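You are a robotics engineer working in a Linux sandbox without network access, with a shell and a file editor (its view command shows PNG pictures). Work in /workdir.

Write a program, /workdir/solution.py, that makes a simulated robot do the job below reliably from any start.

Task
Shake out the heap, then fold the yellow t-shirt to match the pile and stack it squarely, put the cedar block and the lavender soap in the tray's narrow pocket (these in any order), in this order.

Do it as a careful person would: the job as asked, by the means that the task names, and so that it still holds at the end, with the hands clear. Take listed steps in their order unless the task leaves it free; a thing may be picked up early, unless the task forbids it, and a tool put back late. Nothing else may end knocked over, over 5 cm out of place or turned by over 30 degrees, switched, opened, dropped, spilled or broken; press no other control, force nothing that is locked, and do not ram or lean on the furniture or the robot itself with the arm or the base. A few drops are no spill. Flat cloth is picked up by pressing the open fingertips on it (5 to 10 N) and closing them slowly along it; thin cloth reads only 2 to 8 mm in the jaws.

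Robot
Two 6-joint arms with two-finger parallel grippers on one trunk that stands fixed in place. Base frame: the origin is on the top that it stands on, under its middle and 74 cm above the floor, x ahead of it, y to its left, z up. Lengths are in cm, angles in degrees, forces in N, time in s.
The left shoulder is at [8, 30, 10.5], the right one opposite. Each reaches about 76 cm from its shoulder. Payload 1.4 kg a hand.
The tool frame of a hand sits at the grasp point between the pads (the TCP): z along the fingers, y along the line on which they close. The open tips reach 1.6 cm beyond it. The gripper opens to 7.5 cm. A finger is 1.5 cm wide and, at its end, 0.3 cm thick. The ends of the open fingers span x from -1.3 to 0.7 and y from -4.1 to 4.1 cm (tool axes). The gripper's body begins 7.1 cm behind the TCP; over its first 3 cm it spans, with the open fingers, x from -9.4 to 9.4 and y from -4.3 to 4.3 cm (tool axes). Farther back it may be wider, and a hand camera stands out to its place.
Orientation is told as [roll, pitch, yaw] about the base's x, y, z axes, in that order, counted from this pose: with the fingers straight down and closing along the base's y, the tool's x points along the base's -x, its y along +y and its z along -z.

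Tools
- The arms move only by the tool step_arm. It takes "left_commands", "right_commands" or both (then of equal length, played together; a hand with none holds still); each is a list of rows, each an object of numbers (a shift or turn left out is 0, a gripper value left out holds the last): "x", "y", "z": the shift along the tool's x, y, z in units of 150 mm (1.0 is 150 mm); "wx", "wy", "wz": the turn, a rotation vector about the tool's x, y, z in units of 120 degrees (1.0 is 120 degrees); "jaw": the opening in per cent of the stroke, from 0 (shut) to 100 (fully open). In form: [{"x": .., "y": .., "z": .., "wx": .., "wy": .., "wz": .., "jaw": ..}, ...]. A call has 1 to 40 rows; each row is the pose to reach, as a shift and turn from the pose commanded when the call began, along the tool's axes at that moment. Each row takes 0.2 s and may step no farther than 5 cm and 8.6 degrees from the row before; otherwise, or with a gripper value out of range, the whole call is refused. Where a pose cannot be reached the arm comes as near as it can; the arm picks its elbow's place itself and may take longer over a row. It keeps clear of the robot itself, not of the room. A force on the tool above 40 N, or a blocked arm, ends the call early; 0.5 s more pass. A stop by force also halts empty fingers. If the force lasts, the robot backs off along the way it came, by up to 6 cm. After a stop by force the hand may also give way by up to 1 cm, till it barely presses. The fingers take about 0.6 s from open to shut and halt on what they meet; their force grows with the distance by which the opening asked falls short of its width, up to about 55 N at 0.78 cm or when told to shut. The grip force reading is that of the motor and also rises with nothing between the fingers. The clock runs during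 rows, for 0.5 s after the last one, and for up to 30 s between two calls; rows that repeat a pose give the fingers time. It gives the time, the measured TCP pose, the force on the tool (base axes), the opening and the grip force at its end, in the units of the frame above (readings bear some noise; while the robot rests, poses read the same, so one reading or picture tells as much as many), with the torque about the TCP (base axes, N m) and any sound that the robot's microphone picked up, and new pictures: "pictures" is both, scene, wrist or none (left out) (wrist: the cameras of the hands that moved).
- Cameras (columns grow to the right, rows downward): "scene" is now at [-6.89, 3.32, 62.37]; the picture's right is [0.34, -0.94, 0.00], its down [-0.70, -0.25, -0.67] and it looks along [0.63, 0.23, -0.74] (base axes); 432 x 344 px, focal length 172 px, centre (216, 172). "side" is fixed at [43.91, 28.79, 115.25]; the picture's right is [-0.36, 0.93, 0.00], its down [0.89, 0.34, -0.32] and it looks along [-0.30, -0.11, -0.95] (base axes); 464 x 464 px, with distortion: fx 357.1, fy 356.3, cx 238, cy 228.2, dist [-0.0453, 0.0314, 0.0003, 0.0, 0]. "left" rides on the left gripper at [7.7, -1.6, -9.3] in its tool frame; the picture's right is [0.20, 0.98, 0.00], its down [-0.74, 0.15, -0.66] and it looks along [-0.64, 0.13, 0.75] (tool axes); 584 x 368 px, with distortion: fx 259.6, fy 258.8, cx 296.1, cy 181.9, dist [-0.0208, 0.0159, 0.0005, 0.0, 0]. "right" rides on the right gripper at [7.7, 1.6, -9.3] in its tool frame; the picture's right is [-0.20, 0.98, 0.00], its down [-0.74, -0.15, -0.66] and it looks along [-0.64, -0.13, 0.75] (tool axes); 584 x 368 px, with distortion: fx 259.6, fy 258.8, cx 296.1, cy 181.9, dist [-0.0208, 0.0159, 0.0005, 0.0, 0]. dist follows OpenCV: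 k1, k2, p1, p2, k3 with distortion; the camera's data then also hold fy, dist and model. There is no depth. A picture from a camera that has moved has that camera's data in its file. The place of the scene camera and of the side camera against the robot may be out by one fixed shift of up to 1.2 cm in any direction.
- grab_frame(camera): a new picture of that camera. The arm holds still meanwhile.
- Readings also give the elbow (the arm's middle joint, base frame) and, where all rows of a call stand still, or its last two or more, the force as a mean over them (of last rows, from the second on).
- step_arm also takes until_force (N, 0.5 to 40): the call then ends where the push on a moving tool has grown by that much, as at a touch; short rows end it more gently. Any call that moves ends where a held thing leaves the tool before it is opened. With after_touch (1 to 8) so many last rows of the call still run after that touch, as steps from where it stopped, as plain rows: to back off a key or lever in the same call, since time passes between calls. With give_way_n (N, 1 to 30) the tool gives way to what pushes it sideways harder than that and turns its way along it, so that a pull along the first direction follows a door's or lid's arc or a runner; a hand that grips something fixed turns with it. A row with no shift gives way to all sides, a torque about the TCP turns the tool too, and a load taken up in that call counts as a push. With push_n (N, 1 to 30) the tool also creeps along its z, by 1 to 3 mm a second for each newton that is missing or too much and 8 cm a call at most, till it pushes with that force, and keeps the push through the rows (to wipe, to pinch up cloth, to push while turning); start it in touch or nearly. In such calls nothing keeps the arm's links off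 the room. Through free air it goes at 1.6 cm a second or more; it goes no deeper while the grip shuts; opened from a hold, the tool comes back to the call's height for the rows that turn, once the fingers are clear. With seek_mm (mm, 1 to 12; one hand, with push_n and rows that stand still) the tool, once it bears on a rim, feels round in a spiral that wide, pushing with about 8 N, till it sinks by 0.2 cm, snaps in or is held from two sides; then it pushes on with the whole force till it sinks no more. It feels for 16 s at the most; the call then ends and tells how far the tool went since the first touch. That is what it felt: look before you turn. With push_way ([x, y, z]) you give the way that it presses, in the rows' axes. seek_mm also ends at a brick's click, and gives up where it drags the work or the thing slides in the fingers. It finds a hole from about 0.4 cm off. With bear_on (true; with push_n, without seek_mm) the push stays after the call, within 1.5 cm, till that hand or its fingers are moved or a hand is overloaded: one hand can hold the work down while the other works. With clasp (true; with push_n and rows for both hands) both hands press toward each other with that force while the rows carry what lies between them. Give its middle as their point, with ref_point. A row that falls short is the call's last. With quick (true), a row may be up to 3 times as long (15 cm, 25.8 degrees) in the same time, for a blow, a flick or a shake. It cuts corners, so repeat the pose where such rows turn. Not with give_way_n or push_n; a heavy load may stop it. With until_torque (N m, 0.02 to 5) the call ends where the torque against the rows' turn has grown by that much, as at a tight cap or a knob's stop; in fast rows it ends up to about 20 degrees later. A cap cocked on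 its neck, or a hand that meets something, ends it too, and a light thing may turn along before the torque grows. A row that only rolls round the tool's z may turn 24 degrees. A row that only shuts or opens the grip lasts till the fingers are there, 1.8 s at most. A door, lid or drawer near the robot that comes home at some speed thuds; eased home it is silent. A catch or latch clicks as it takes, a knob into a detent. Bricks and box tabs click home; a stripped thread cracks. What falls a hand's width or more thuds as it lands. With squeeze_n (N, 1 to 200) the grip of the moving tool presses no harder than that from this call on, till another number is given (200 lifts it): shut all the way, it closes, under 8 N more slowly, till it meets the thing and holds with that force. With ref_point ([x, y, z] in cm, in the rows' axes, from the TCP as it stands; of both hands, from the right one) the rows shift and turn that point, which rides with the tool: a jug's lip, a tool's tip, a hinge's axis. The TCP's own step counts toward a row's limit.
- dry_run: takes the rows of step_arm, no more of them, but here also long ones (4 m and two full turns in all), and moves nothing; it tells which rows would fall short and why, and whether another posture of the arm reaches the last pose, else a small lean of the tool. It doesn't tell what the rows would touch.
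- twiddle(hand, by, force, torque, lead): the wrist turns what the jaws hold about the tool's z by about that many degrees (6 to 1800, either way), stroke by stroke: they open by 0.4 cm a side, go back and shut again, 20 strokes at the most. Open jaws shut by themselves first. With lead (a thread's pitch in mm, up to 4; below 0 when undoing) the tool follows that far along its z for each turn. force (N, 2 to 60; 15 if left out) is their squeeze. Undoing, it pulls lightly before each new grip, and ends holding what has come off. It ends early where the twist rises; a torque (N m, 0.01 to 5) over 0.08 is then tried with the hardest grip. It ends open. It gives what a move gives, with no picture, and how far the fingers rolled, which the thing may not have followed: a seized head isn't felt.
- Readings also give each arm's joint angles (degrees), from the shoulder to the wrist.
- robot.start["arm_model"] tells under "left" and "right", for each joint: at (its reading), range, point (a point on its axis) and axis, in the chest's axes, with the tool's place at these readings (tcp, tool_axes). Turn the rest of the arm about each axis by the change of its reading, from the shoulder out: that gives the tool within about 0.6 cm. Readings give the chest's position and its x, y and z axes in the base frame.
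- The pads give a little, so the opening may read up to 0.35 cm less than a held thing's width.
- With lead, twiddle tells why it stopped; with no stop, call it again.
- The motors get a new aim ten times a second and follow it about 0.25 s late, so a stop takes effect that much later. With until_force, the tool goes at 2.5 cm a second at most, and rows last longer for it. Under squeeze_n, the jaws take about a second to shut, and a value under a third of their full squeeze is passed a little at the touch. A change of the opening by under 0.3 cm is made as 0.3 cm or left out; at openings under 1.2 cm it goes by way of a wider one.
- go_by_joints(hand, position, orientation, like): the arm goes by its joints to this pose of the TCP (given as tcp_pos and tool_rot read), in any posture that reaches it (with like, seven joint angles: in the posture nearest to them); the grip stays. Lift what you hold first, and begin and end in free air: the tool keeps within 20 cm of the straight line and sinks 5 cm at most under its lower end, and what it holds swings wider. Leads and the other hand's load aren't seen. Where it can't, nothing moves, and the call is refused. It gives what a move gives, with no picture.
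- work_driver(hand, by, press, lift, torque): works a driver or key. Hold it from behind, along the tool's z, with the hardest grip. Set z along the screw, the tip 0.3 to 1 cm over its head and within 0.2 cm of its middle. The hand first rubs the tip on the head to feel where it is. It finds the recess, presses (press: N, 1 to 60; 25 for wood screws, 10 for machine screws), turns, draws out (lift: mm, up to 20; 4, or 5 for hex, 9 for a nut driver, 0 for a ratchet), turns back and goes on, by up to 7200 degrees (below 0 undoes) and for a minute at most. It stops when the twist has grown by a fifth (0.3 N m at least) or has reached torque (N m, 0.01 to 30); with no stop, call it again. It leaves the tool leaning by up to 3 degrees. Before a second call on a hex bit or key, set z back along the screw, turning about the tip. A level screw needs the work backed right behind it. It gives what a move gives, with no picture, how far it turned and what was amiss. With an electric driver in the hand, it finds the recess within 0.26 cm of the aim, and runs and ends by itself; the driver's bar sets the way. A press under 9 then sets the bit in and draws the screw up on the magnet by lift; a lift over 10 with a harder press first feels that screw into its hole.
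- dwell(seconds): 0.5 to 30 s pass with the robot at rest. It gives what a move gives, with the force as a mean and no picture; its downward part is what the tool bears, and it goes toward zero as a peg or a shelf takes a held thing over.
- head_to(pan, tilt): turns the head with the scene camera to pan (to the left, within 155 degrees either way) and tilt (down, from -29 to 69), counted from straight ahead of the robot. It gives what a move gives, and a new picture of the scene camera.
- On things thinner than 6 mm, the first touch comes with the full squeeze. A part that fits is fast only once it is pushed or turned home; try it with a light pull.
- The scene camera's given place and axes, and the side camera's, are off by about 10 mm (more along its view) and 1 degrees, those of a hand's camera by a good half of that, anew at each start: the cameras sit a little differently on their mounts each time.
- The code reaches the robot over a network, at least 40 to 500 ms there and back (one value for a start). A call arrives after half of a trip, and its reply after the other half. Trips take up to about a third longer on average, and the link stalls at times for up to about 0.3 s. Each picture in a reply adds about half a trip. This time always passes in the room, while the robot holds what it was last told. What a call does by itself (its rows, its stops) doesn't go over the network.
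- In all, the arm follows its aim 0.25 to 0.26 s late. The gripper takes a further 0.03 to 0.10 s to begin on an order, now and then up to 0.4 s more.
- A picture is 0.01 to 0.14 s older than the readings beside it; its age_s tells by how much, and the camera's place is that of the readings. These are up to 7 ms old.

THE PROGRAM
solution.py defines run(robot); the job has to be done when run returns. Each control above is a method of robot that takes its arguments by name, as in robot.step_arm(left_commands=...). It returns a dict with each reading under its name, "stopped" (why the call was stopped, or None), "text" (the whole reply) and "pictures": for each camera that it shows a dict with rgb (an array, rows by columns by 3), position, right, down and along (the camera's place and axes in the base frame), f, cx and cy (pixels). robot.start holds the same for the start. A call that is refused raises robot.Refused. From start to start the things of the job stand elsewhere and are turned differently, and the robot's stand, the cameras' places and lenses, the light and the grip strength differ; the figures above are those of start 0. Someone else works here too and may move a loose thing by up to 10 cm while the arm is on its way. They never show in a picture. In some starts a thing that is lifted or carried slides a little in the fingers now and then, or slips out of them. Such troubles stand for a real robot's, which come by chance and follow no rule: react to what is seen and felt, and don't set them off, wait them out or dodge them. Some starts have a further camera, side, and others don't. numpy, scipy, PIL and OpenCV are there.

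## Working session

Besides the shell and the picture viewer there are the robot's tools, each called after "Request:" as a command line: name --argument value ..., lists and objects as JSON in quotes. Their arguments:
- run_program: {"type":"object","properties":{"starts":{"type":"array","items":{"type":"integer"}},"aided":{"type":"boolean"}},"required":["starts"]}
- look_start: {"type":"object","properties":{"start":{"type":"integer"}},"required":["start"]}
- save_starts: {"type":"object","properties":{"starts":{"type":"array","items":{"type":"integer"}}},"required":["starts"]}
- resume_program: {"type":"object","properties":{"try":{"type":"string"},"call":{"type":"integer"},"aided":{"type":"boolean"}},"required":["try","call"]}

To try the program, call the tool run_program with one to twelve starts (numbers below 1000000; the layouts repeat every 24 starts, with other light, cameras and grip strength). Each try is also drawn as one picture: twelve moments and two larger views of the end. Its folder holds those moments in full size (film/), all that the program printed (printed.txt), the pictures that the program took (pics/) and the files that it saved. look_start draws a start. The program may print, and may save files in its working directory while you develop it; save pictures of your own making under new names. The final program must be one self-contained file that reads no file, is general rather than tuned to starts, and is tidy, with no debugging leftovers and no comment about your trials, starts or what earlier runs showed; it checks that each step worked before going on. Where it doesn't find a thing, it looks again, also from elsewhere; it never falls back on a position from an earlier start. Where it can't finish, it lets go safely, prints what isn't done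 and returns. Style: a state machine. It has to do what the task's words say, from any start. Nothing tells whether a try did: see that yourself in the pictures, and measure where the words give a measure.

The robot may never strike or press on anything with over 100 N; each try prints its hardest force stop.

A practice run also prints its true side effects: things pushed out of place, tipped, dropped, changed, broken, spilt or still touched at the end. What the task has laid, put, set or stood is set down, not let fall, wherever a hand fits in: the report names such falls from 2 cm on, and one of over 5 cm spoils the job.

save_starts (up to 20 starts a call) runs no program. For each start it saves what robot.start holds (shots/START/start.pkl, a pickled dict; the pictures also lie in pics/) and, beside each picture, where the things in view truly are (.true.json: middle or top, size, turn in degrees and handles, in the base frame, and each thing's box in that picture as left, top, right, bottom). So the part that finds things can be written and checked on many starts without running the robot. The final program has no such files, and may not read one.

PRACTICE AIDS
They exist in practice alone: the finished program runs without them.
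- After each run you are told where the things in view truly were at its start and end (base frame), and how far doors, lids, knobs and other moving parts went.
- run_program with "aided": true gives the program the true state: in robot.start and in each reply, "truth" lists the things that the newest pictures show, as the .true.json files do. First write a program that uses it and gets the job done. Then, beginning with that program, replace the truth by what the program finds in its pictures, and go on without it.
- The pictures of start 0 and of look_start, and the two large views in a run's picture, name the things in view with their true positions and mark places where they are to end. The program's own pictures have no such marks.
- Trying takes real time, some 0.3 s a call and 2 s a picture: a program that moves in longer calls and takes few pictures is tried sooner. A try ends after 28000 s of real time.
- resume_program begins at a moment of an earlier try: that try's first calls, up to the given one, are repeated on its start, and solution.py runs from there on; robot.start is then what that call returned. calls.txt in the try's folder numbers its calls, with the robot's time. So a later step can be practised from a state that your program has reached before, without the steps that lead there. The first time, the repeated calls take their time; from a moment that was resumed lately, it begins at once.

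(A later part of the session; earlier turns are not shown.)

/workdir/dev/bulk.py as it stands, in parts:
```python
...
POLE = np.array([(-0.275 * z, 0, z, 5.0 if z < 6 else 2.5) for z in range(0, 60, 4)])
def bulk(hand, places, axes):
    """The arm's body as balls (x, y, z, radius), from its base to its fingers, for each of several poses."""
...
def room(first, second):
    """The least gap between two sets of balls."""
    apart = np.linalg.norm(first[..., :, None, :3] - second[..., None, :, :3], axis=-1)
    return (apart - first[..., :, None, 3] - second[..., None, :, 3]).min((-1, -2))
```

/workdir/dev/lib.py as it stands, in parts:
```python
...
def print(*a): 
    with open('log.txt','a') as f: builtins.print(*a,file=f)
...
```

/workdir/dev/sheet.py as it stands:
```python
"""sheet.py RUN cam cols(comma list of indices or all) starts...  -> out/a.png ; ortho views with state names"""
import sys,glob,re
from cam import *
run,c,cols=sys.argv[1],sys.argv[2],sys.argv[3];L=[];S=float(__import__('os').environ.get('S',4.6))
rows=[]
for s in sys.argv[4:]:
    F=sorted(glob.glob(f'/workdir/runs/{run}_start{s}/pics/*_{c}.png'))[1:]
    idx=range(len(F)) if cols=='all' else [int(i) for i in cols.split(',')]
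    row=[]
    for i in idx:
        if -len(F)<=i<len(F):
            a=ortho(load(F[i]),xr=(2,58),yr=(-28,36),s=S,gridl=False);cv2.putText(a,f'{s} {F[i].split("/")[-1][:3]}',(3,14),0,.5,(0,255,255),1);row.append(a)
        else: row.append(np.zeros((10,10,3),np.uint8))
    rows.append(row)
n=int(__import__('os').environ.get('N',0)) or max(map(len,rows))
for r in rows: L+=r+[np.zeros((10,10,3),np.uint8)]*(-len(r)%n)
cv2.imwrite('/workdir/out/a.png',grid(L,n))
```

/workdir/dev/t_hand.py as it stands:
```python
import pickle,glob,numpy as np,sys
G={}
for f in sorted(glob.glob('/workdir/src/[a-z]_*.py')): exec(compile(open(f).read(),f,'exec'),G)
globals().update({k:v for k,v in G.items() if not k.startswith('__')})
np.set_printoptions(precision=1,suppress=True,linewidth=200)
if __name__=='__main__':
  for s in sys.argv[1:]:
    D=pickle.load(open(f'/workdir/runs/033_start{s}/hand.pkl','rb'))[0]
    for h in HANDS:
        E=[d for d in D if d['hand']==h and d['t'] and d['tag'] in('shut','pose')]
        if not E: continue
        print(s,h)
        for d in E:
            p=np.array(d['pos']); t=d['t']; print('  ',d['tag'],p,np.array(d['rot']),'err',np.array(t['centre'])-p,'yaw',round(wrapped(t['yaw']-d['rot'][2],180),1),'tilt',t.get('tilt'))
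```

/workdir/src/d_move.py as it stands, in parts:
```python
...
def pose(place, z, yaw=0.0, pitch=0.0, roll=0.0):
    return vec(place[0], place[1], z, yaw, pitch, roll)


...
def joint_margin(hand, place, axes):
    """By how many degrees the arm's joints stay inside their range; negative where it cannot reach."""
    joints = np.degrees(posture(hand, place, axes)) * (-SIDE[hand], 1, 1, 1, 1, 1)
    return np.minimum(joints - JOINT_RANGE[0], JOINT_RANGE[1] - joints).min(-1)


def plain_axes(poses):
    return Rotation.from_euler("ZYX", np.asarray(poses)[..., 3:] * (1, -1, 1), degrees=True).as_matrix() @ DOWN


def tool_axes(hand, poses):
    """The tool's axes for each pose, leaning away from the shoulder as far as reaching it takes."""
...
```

View /workdir/out/a.png

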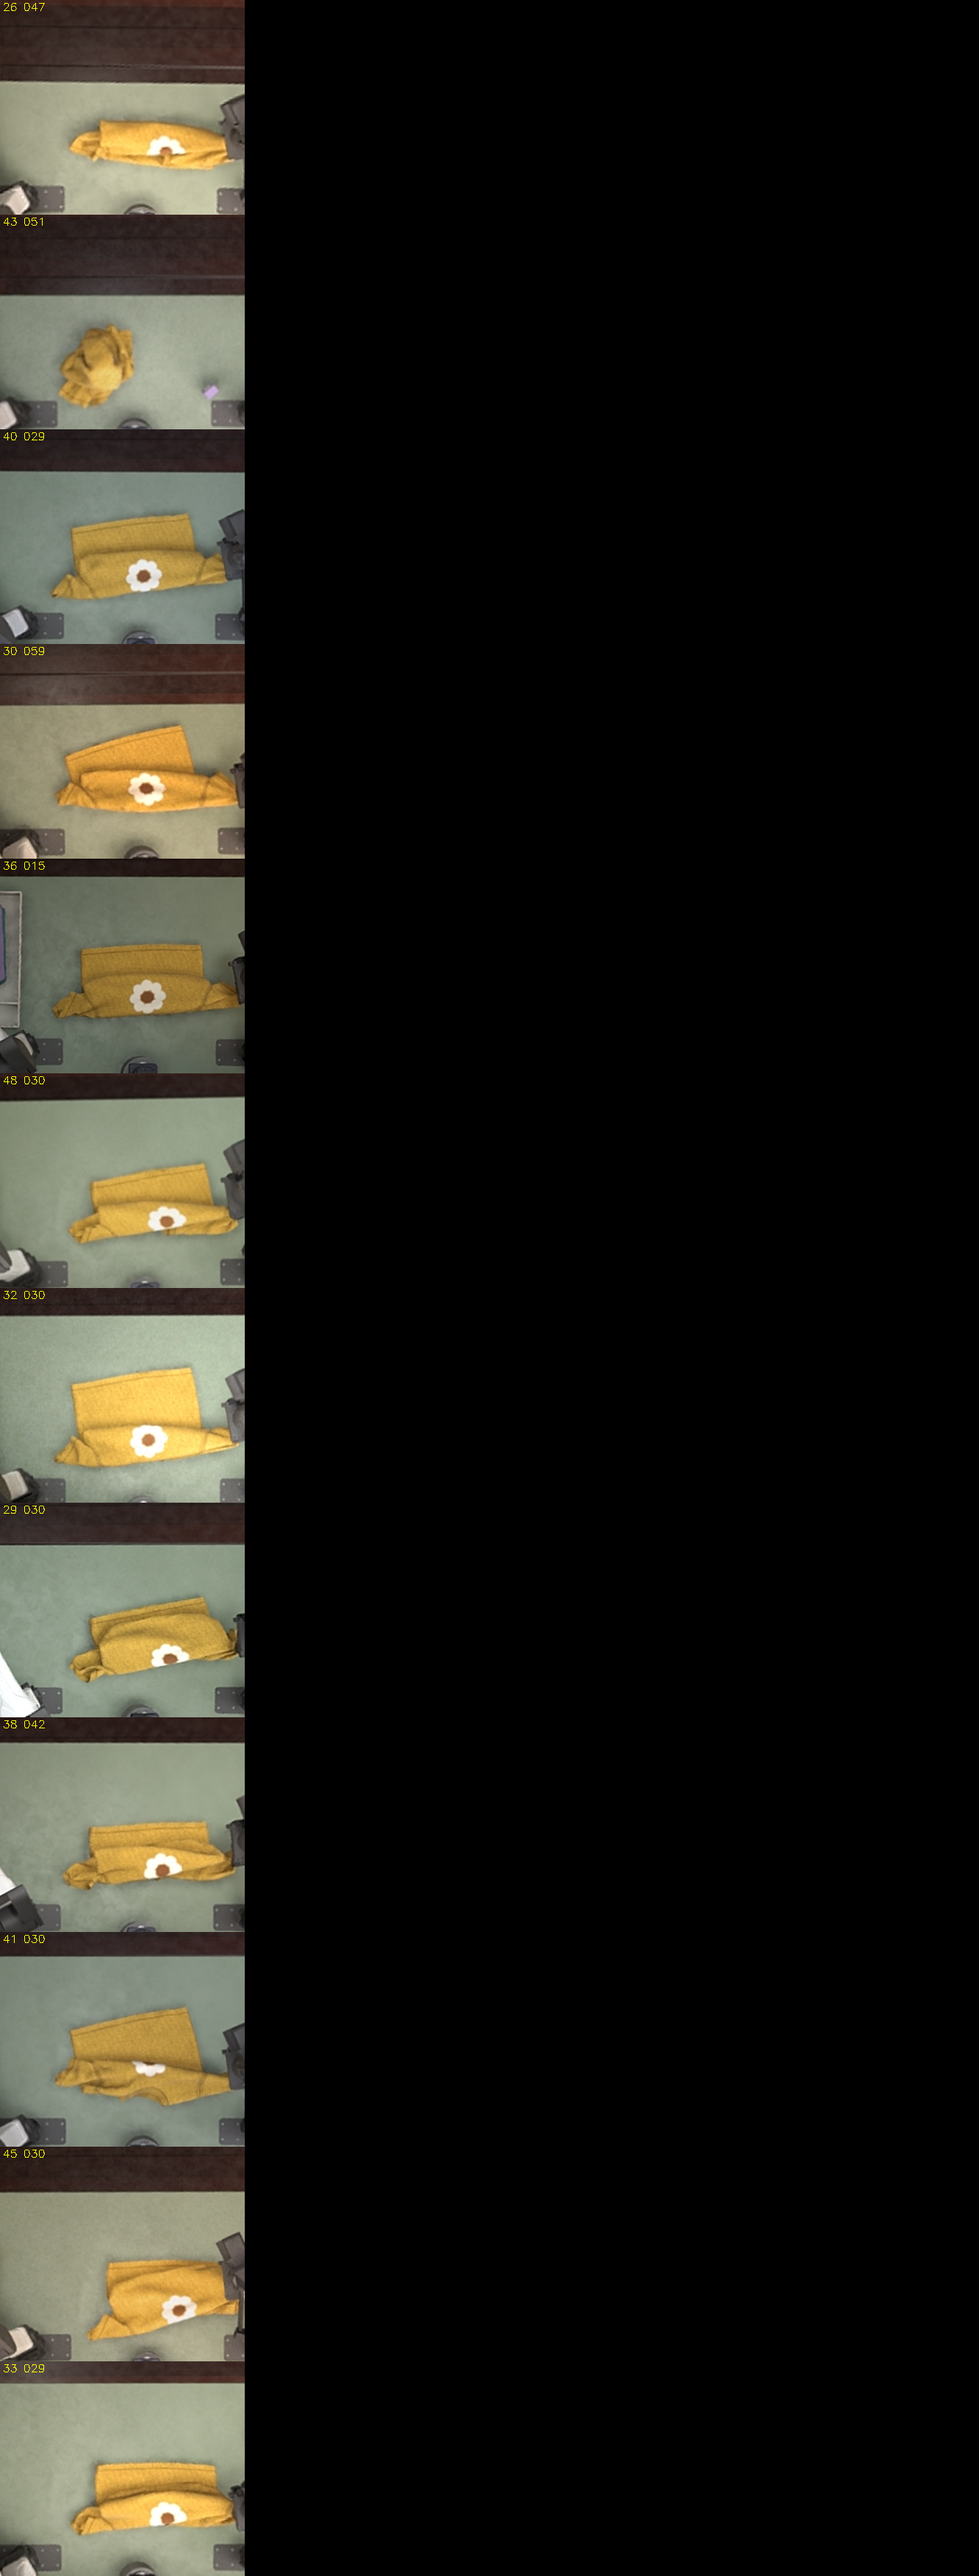

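```bash
cd /workdir/dev; grep -h "corner\|dry" ../runs/032_start{26,48,29,33}/log.txt | cut -c1-170 | head -12; cat > t_hold.py <<'EOF'
from t_hand import *
exec(open('/workdir/dev/bulk.py').read())
import itertools
def B(h,ps): ps=np.array(ps,float); return bulk(h,ps[:,:3],tool_axes(h,ps))
corners_=[(33,-11),(30,-12),(37,-9),(35,-14),(28,-10)]
Ls=[B('left',[pose(c,z,-90,0) for z in (0.7,8)]) for c in corners_]
out=[]
EYE=vec(-6,0,62)
for x,y,z,yaw,p,r in itertools.product((14,16,19),(-16,-19),(7,11,15),range(-60,121,20),(-15,0,15,30),(-15,0,15,30)):
    ps=pose((x,y),z,yaw,p,r)[None]
    if joint_margin('right',ps[:,:3],plain_axes(ps))[0]<4: continue
    b=B('right',ps); own=min(room(b[:,14:],b[:,:7])[0],room(b,POLE)[0])
    if own<2.5: continue
    g=[room(L,b).min() for L in Ls]
    vis=min(room(np.c_[np.linspace(EYE,(*c,0),40),np.zeros(40)][None],b)[0] for c in corners_)
    out.append((np.mean(g),ps[0],np.round(g,1),round(own,1),round(vis,1)))
out.sort(key=lambda o:-o[0])
for Y in (-16,-19):
  for Z in (7,11,15):
    for o in [o for o in out if o[1][1]==Y and o[1][2]==Z][:4]: print(*o[1:])
b=B('right',[pose((19,-23),8,10)]); print([room(L,b).min().round(1) for L in Ls])
print('left end')
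for x,y in ((16,24),(18,26),(20,27),(22,27)):
  for z in (7,14):
    best=[]
    for yaw,p,r in itertools.product((-30,0,30),(-20,0),(0,)):
        ps=pose((x,y),z,yaw,p,r)[None]; b=B('left',ps); best.append((round(room(b[:,14:],b[:,:7])[0],1),yaw,p))
    print(x,y,z,best)
EOF
python3 t_hold.py
```

```text
   dry right : row 3 (row 3:  the robot's body; short by 5.7 cm and 0.0 degrees; no clear posture reaches the last po
   dry right : row 1, 2, 3 (row 1:  the robot's body; short by 12.9 cm and 71.0 degrees; another posture of the arm r
   dry left : row 3 (row 3:  the robot's body; short by 6.9 cm and 0.0 degrees; no clear posture reaches the last pos
   dry left : row 3 (row 3:  the robot's body; short by 6.7 cm and 0.0 degrees; no clear posture reaches the last pos
   dry left : row 3 (row 3:  the robot's body; short by 6.9 cm and 0.0 degrees; no clear posture reaches the last pos
   dry left : row 3 (row 3:  the robot's body; short by 6.8 cm and 0.0 degrees; no clear posture reaches the last pos
   dry left : row 3 (row 3:  the robot's body; short by 6.9 cm and 0.0 degrees; no clear posture reaches the last pos
   dry left : row 3 (row 3:  the robot's body; short by 6.8 cm and 0.0 degrees; no clear posture reaches the last pos
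   dry left : row 3 (row 3:  the robot's body; short by 6.9 cm and 0.0 degrees; no clear posture reaches the last pos
   dry left : row 3 (row 3:  the robot's body; short by 6.6 cm and 0.0 degrees; no clear posture reaches the last pos
   dry left : row 3 (row 3:  the robot's body; short by 6.7 cm and 0.0 degrees; no clear posture reaches the last pos
   dry left : row 3 (row 3:  the robot's body; short by 3.9 cm and 0.0 degrees; no clear posture reaches the last pos
[ 16. -16.   7. -40.  30.  30.] [10.   7.1 14.2 11.1  5.5] 2.7 5.3
[ 14. -16.   7. -20.  30.  15.] [ 9.9  6.9 13.8 10.8  5.9] 3.9 3.5
[ 14. -16.   7. 120.   0. -15.] [ 9.6  7.5 11.6  9.5  7.3] 4.9 1.8
[ 14. -16.   7. 120. -15. -15.] [ 9.1  7.5 11.2  9.1  7.8] 5.8 3.8
[ 14. -16.  11. -20.  30.  30.] [11.4  8.4 15.6 11.9  7.5] 4.3 7.5
[ 14. -16.  11. -40.  15.  30.] [11.2  8.2 15.4 12.   7.3] 3.5 6.8
[ 14. -16.  11. -20.  30.  15.] [10.6  7.7 13.9 10.8  6.8] 6.2 2.8
[ 16. -16.  11. -40.  30.  30.] [10.1  7.3 14.2 11.2  6. ] 4.9 4.7
[ 14. -16.  15. -60. -15.  30.] [11.3  8.4 15.5 11.9  7.1] 3.7 7.6
[ 14. -16.  15. -20.  30.  30.] [11.3  8.4 15.5 12.   7. ] 7.3 7.4
[ 14. -16.  15. -40.  15.  30.] [11.3  8.4 15.4 11.6  7. ] 6.6 6.9
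[ 14. -16.  15. -20.  30.  15.] [10.5  7.8 13.8 10.6  6.9] 8.3 2.6
[ 14. -19.   7. 120. -15. -15.] [11.3  9.6 13.3 11.2  8.3] 4.6 5.7
[ 14. -19.   7. 120.   0. -15.] [10.8  8.6 13.8 10.8  8.2] 4.1 3.2
[ 14. -19.   7. 120.  15. -15.] [ 9.7  7.3 13.2  9.8  6.5] 3.1 4.8
[ 16. -19.   7. 120. -15. -15.] [ 9.5  7.7 11.4  9.4  6.4] 5.4 3.0
[ 14. -19.  11. -20.  30.  30.] [12.6  9.6 16.7 12.9  8.6] 2.9 10.5
[ 14. -19.  11. -20.  30.  15.] [11.7  8.8 15.3 12.1  7.9] 4.6 5.6
[ 14. -19.  11. -20.  15.  30.] [11.2  8.3 15.4 11.2  7.8] 3.2 11.0
[ 14. -19.  11. 120. -15. -15.] [11.   9.3 13.1 10.9  8.6] 5.4 3.9
[ 14. -19.  15. -60.   0.  30.] [12.2  9.2 16.5 12.9  8.3] 4.1 9.6
[ 14. -19.  15. -60. -15.  30.] [12.2  9.2 16.5 12.9  8.3] 2.9 9.8
[ 14. -19.  15. -20.  30.  30.] [12.1  9.1 16.4 12.8  8.1] 5.6 10.5
[ 14. -19.  15. -40.  15.  30.] [12.1  9.  16.3 12.8  8.1] 5.5 10.5
[np.float64(-2.1), np.float64(-4.7), np.float64(2.1), np.float64(-2.2), np.float64(-6.1)]
left end
16 24 7 [(np.float64(0.0), -30, -20), (np.float64(-2.0), -30, 0), (np.float64(1.5), 0, -20), (np.float64(0.8), 0, 0), (np.float64(4.0), 30, -20), (np.float64(3.5), 30, 0)]
16 24 14 [(np.float64(1.2), -30, -20), (np.float64(1.2), -30, 0), (np.float64(2.0), 0, -20), (np.float64(3.3), 0, 0), (np.float64(3.6), 30, -20), (np.float64(4.4), 30, 0)]
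18 26 7 [(np.float64(0.9), -30, -20), (np.float64(-0.8), -30, 0), (np.float64(1.2), 0, -20), (np.float64(-0.2), 0, 0), (np.float64(3.8), 30, -20), (np.float64(3.5), 30, 0)]
18 26 14 [(np.float64(1.8), -30, -20), (np.float64(2.0), -30, 0), (np.float64(2.0), 0, -20), (np.float64(2.5), 0, 0), (np.float64(3.9), 30, -20), (np.float64(5.5), 30, 0)]
20 27 7 [(np.float64(2.3), -30, -20), (np.float64(0.9), -30, 0), (np.float64(2.0), 0, -20), (np.float64(0.4), 0, 0), (np.float64(4.3), 30, -20), (np.float64(3.6), 30, 0)]
20 27 14 [(np.float64(2.8), -30, -20), (np.float64(3.2), -30, 0), (np.float64(2.6), 0, -20), (np.float64(2.8), 0, 0), (np.float64(4.6), 30, -20), (np.float64(6.0), 30, 0)]
22 27 7 [(np.float64(3.6), -30, -20), (np.float64(2.4), -30, 0), (np.float64(3.2), 0, -20), (np.float64(1.8), 0, 0), (np.float64(5.4), 30, -20), (np.float64(4.6), 30, 0)]
22 27 14 [(np.float64(3.9), -30, -20), (np.float64(4.3), -30, 0), (np.float64(3.5), 0, -20), (np.float64(3.7), 0, 0), (np.float64(5.6), 30, -20), (np.float64(6.8), 30, 0)]
```

```bash
cd /workdir/runs; grep -h -B1 "   > " 032_start*/log.txt | grep -v "^--" | cut -c1-330 | grep -v "held thing\|sound" | head -50
```

```text
[88] step fetch_tray/slide_tray t=194.7 real=1020 | l [15.8,18.0,2.8] [2,-4,-91] F[5,-4,4] o0.48 g56
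   > left hand out of reach, approached as far as the arm can: row 2 (row 2: the arm would meet the robot's body; short by 0.5 cm and 0.0 degrees)
[95] step draw_up/take_fold/pinch t=206.1 real=1043 STOP:stopped in row 13 (left hand): the force on the tool passed its limit at 40 N (the readings are from after the stop); the commanded pose is now the measured one | l [36.2,-5.6,2.8] [-17,19,-1] F[-1,1,0] o3.58 g0 | r [20.0,-4.1,2.9] [1,-24,15] F[1,0,1] o3.55 g0
   > stops so far: 1, the hardest at 40 N
   > stopped in row 13 (left hand): the force on the tool passed its limit at 40 N (the readings are from after the stop); the commanded pose is now the measured one
[96] step recover t=207.9 real=1059 | l [36.4,-6.3,3.2] [-19,19,-1] F[-1,-1,0] o6.08 g0 | r [20.0,-4.1,2.9] [1,-24,15] F[-1,-1,1] o6.06 g0
   > stops so far: 1, the hardest at 40 N
[97] step recover/retreat t=209.2 real=1069 | l [38.2,-5.8,10.3] [-25,11,-3] F[7,-6,2] o6.08 g0
   > stops so far: 1, the hardest at 40 N
[98] step recover/retreat t=210.9 real=1084 | l [38.4,14.6,10.7] [-20,12,-1] F[1,0,0] o6.08 g0
   > stops so far: 1, the hardest at 40 N
[99] step recover/retreat t=212.4 real=1096 | l [24.3,42.0,15.0] [0,0,0] F[3,1,2] o6.08 g0
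   > stops so far: 1, the hardest at 40 N
[100] go_b recover/retreat t=213.2 real=1102 | l [24.2,42.1,15.0] [0,0,0] F[3,1,2] o6.08 g0
   > stops so far: 1, the hardest at 40 N
[101] step recover/retreat t=214.3 real=1111 | r [22.0,-4.1,10.4] [0,-24,15] F[-1,-2,-3] o6.06 g0
   > stops so far: 1, the hardest at 40 N
[102] step recover/retreat t=215.6 real=1114 | r [24.2,-14.7,11.1] [1,-24,14] F[0,2,2] o6.06 g0
   > stops so far: 1, the hardest at 40 N
[103] step recover/retreat t=217.1 real=1115 | r [23.8,-41.7,14.8] [0,0,0] F[-2,3,-3] o6.06 g0
   > stops so far: 1, the hardest at 40 N
[104] go_b recover/retreat t=217.9 real=1116 | r [23.9,-41.9,14.8] [0,0,0] F[0,2,0] o6.06 g0
   > stops so far: 1, the hardest at 40 N
[107] step draw_up/take_fold/pinch t=224.0 real=1145 | l [35.9,-5.7,2.8] [-17,21,0] F[-4,2,4] o0.58 g56 | r [20.8,-3.6,2.4] [1,-26,15] F[-2,-1,12] o0.0 g43
   > stops so far: 1, the hardest at 40 N
[108] step recover t=225.9 real=1163 | l [35.5,-5.8,3.1] [-18,22,0] F[-2,1,0] o3.08 g0 | r [20.8,-2.6,2.5] [4,-27,14] F[-2,0,10] o2.5 g0
   > left hand out of reach, approached as far as the arm can: row 1 (row 1: joint 4 at its end (1 is at the shoulder); short by 0.0 cm and 3.0 degrees)
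   > stops so far: 1, the hardest at 40 N
[109] step recover/retreat t=227.0 real=1171 | l [38.0,-5.5,8.2] [-27,13,-3] F[3,-1,0] o3.08 g0
   > stops so far: 1, the hardest at 40 N
[110] step recover/retreat t=228.6 real=1184 | l [38.4,15.0,8.2] [-22,14,-2] F[3,-1,0] o3.08 g0
   > stops so far: 1, the hardest at 40 N
[111] step recover/retreat t=230.1 real=1195 | l [24.7,42.5,12.6] [0,0,0] F[3,0,2] o3.08 g0
   > stops so far: 1, the hardest at 40 N
[112] go_b recover/retreat t=231.0 real=1203 | l [24.0,42.0,14.5] [-1,1,0] F[-1,0,-2] o3.08 g0
   > stops so far: 1, the hardest at 40 N
[113] step recover/retreat t=232.1 real=1211 | r [22.4,-3.8,8.5] [-1,-24,15] F[-2,0,-2] o2.5 g0
   > stops so far: 1, the hardest at 40 N
[114] step recover/retreat t=233.4 real=1213 | r [23.8,-15.6,10.1] [0,-25,14] F[1,2,2] o2.5 g0
   > stops so far: 1, the hardest at 40 N
[115] step recover/retreat t=234.8 real=1214 | r [23.5,-42.4,15.6] [-4,1,-1] F[-2,2,-3] o2.5 g0
   > stops so far: 1, the hardest at 40 N
[116] go_b recover/retreat t=235.7 real=1215 | r [24.0,-42.0,15.3] [-1,0,0] F[-1,2,0] o2.5 g0
   > stops so far: 1, the hardest at 40 N
[119] step draw_up/take_fold/pinch t=239.9 real=1227 STOP:stopped in row 13 (left hand): the force on the tool passed its limit at 40 N (the readings are from after the stop); the commanded pose is now the measured one | l [36.5,-4.9,2.8] [-17,18,-4] F[-1,1,0] o3.58 g0 | r [20.8,-2.7,2.9] [1,-24,12] F[0,0,1] o3.6 g0
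   > stops so far: 2, the hardest at 40 N
   > stopped in row 13 (left hand): the force on the tool passed its limit at 40 N (the readings are from after the stop); the commanded pose is now the measured one
[120] step recover t=242.0 real=1242 | l [36.6,-5.5,3.2] [-19,18,-4] F[0,-2,2] o6.08 g0 | r [20.9,-2.7,2.9] [1,-24,12] F[0,-2,0] o6.09 g0
   > stops so far: 2, the hardest at 40 N
[121] step recover/retreat t=243.1 real=1251 | l [38.3,-4.9,10.2] [-25,9,-5] F[-1,1,-2] o6.08 g0
```

```bash
cd /workdir/dev; S=4.0 N=7 python3 sheet.py 032 side 1,2,3,4,5,6,7,8,9,10,11,12,13,14 30 40 41; grep -h "^far\|^half\|^fold\|^mid\|^near\|^back\|^tray" ../runs/032_start{30,40,41}/log.txt | cut -c1-200
```

```text
far left [34.13746653 16.71343697] 3.116024904457351
far right [ 43.09613591 -17.41077714] 12.368777954255425
far left [31.23238451 17.19870666] -1.4015322615790353
far right [ 31.22471272 -13.77558961] -0.7941548741456828
half -25.954462786187403 15.816976177176326 0.5535801877707627 {'left': array([33.98182132, 14.84743936]), 'right': array([18.7779255 , 14.58969868])} {'left': array([ 34.20321512, -19.31952244]), 'ri
tray None Box(middle=array([22.69388578, 58.41952021]), yaw=np.float64(0.5), size=None, contrast=np.float32(0.2002871))
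tray [ 28.          20.29244356 -90.        ] Box(middle=array([28.21889178, 18.78313735]), yaw=np.float64(-89.5), size=None, contrast=np.float32(0.23678777))
mid [22.69388578 58.41952021  0.5       ] [ 28.21889178  18.78313735 -89.5       ] [3.11364841 0.88500421]
fold [35.98386716 -5.25545223] [20.62063315 -3.45807553] -7.431152429180825 21.287061682777015
tray [ 28.21889178  18.78313735 -89.5       ] Box(middle=array([28.29360999, 18.78080626]), yaw=np.float64(-89.5), size=None, contrast=np.float32(0.24040267))
mid [22.69388578 58.41952021  0.5       ] [ 28.29360999  18.78080626 -89.5       ] [3.12013756 0.63301226]
fold [35.75629422 -5.03945844] [20.95432893 -3.1896345 ] -7.095348768929325 21.4620041942703
tray [ 28.29360999  18.78080626 -89.5       ] Box(middle=array([28.28325667, 18.77745559]), yaw=np.float64(-89.5), size=None, contrast=np.float32(0.23964974))
mid [22.69388578 58.41952021  0.5       ] [ 28.28325667  18.77745559 -89.5       ] [3.12382668 0.63521149]
fold [36.00897385 -4.85082235] [21.69335088 -1.79298664] -10.383851728013791 21.913907836998725
tray [ 28.28325667  18.77745559 -89.5       ] Box(middle=array([28.29343236, 18.79526484]), yaw=np.float64(-89.5), size=None, contrast=np.float32(0.24061269))
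back [ 28.29343236  18.79526484 -89.5       ] [22.69388578 58.41952021  0.5       ] 0.5
tray [22.69388578 58.41952021  0.5       ] Box(middle=array([22.19388578, 58.21952021]), yaw=np.float64(0.0), size=None, contrast=np.float32(0.20095503))
back [22.19388578 58.21952021  0.        ] [22.69388578 58.41952021  0.5       ] 0.5
far left [32.05497283 19.12542288] 1.3936267289605695
far right [ 44.14412059 -13.5394255 ] 13.513384680132518
far left [30.92937953 18.78036966] -0.11533100711831779
far right [31.25030922  2.98055693] 0.06150717383845716
half -26.603933997827586 15.61872381244506 -0.4650299808699323 {'left': array([34.53355584, 14.60922082]), 'right': array([18.2925731 , 13.10905801])} {'left': array([ 33.42650125, -20.94497423]), 'ri
tray None Box(middle=array([22.19657214, 58.28423357]), yaw=np.float64(-4.0), size=None, contrast=np.float32(0.1573757))
tray [ 28.          19.30094564 -90.        ] Box(middle=array([28.14752892, 20.80701178]), yaw=np.float64(-88.0), size=None, contrast=np.float32(0.18681383))
mid [22.19657214 58.28423357 -4.        ] [ 28.14752892  20.80701178 -88.        ] [3.0201917 0.630686 ]
fold [34.20664222 -5.24817558] [17.14486136 -5.24185641] -1.1611109991454394 22.21838473261984
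tray [ 28.14752892  20.80701178 -88.        ] Box(middle=array([28.05018088, 20.70442836]), yaw=np.float64(-88.5), size=None, contrast=np.float32(0.12746689))
tray [ 28.  -5. -90.] Box(middle=array([28.20538414, -3.18676605]), yaw=np.float64(-87.0), size=None, contrast=np.float32(0.14444856))
near [ 28.20538414  -3.18676605 -87.        ] [28.99327042 -6.16981113]
fold [36.43800191 -2.49875632] [20.36849297 -3.49722037] -0.2754304843363231 20.074279734634608
tray [ 28.20538414  -3.18676605 -87.        ] Box(middle=array([28.29909277, -3.08084772]), yaw=np.float64(-86.5), size=None, contrast=np.float32(0.16832146))
back [ 28.29909277  -3.08084772 -86.5       ] [22.19657214 58.28423357 -4.        ] 2.0
tray [22.19657214 58.28423357 -4.        ] Box(middle=array([23.98239459, 57.00719082]), yaw=np.float64(-5.5), size=None, contrast=np.float32(0.15578204))
back [23.98239459 57.00719082 -5.5       ] [22.19657214 58.28423357 -4.        ] 2.0
tray [23.98239459 57.00719082 -5.5       ] Box(middle=array([24.08184678, 56.99673798]), yaw=np.float64(-6.0), size=None, contrast=np.float32(0.15521619))
back [24.08184678 56.99673798 -6.        ] [22.19657214 58.28423357 -4.        ] 0.5
tray [24.08184678 56.99673798 -6.        ] Box(middle=array([24.08184678, 56.99673798]), yaw=np.float64(-6.0), size=None, contrast=np.float32(0.15576291))
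back [24.08184678 56.99673798 -6.        ] [22.19657214 58.28423357 -4.        ] -1.5
tray [24.08184678 56.99673798 -6.        ] Box(middle=array([23.98230716, 57.00632255]), yaw=np.float64(-5.5), size=None, contrast=np.float32(0.14125365))
tray [23.98230716 57.00632255 -5.5       ] Box(middle=array([23.98230716, 57.00632255]), yaw=np.float64(-6.0), size=None, contrast=np.float32(0.15578187))
far left [33.24199029 19.18086627] 0.46857454383472685
far right [ 47.40852258 -11.94972279] 12.672121184951536
far left [32.62140682 18.99456579] -0.7300081417112452
far right [34.24283324  2.77567303] -0.4351088163713328
half -27.677329799018175 15.038336565961728 -0.536253042705674 {'left': array([33.91635516, 15.34075278]), 'right': array([18.69736049, 13.3414335 ])} {'left': array([ 34.18006176, -21.1021311 ]), 'ri
tray None Box(middle=array([27.35346169, 63.0948719 ]), yaw=np.float64(-2.5), size=None, contrast=np.float32(0.058908403))
tray None Box(middle=array([27.27341117, 63.02762254]), yaw=np.float64(-2.5), size=None, contrast=np.float32(0.051394507))
tray None Box(middle=array([27.3297804 , 63.03975793]), yaw=np.float64(-3.0), size=None, contrast=np.float32(0.055313617))
tray None Box(middle=array([27.31013458, 63.04626569]), yaw=np.float64(-3.0), size=None, contrast=np.float32(0.057866722))
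tray None Box(middle=array([27.28808615, 63.14383653]), yaw=np.float64(-2.5), size=None, contrast=np.float32(0.05144217))
tray None Box(middle=array([27.39340207, 63.15274107]), yaw=np.float64(-2.0), size=None, contrast=np.float32(0.05440507))
```

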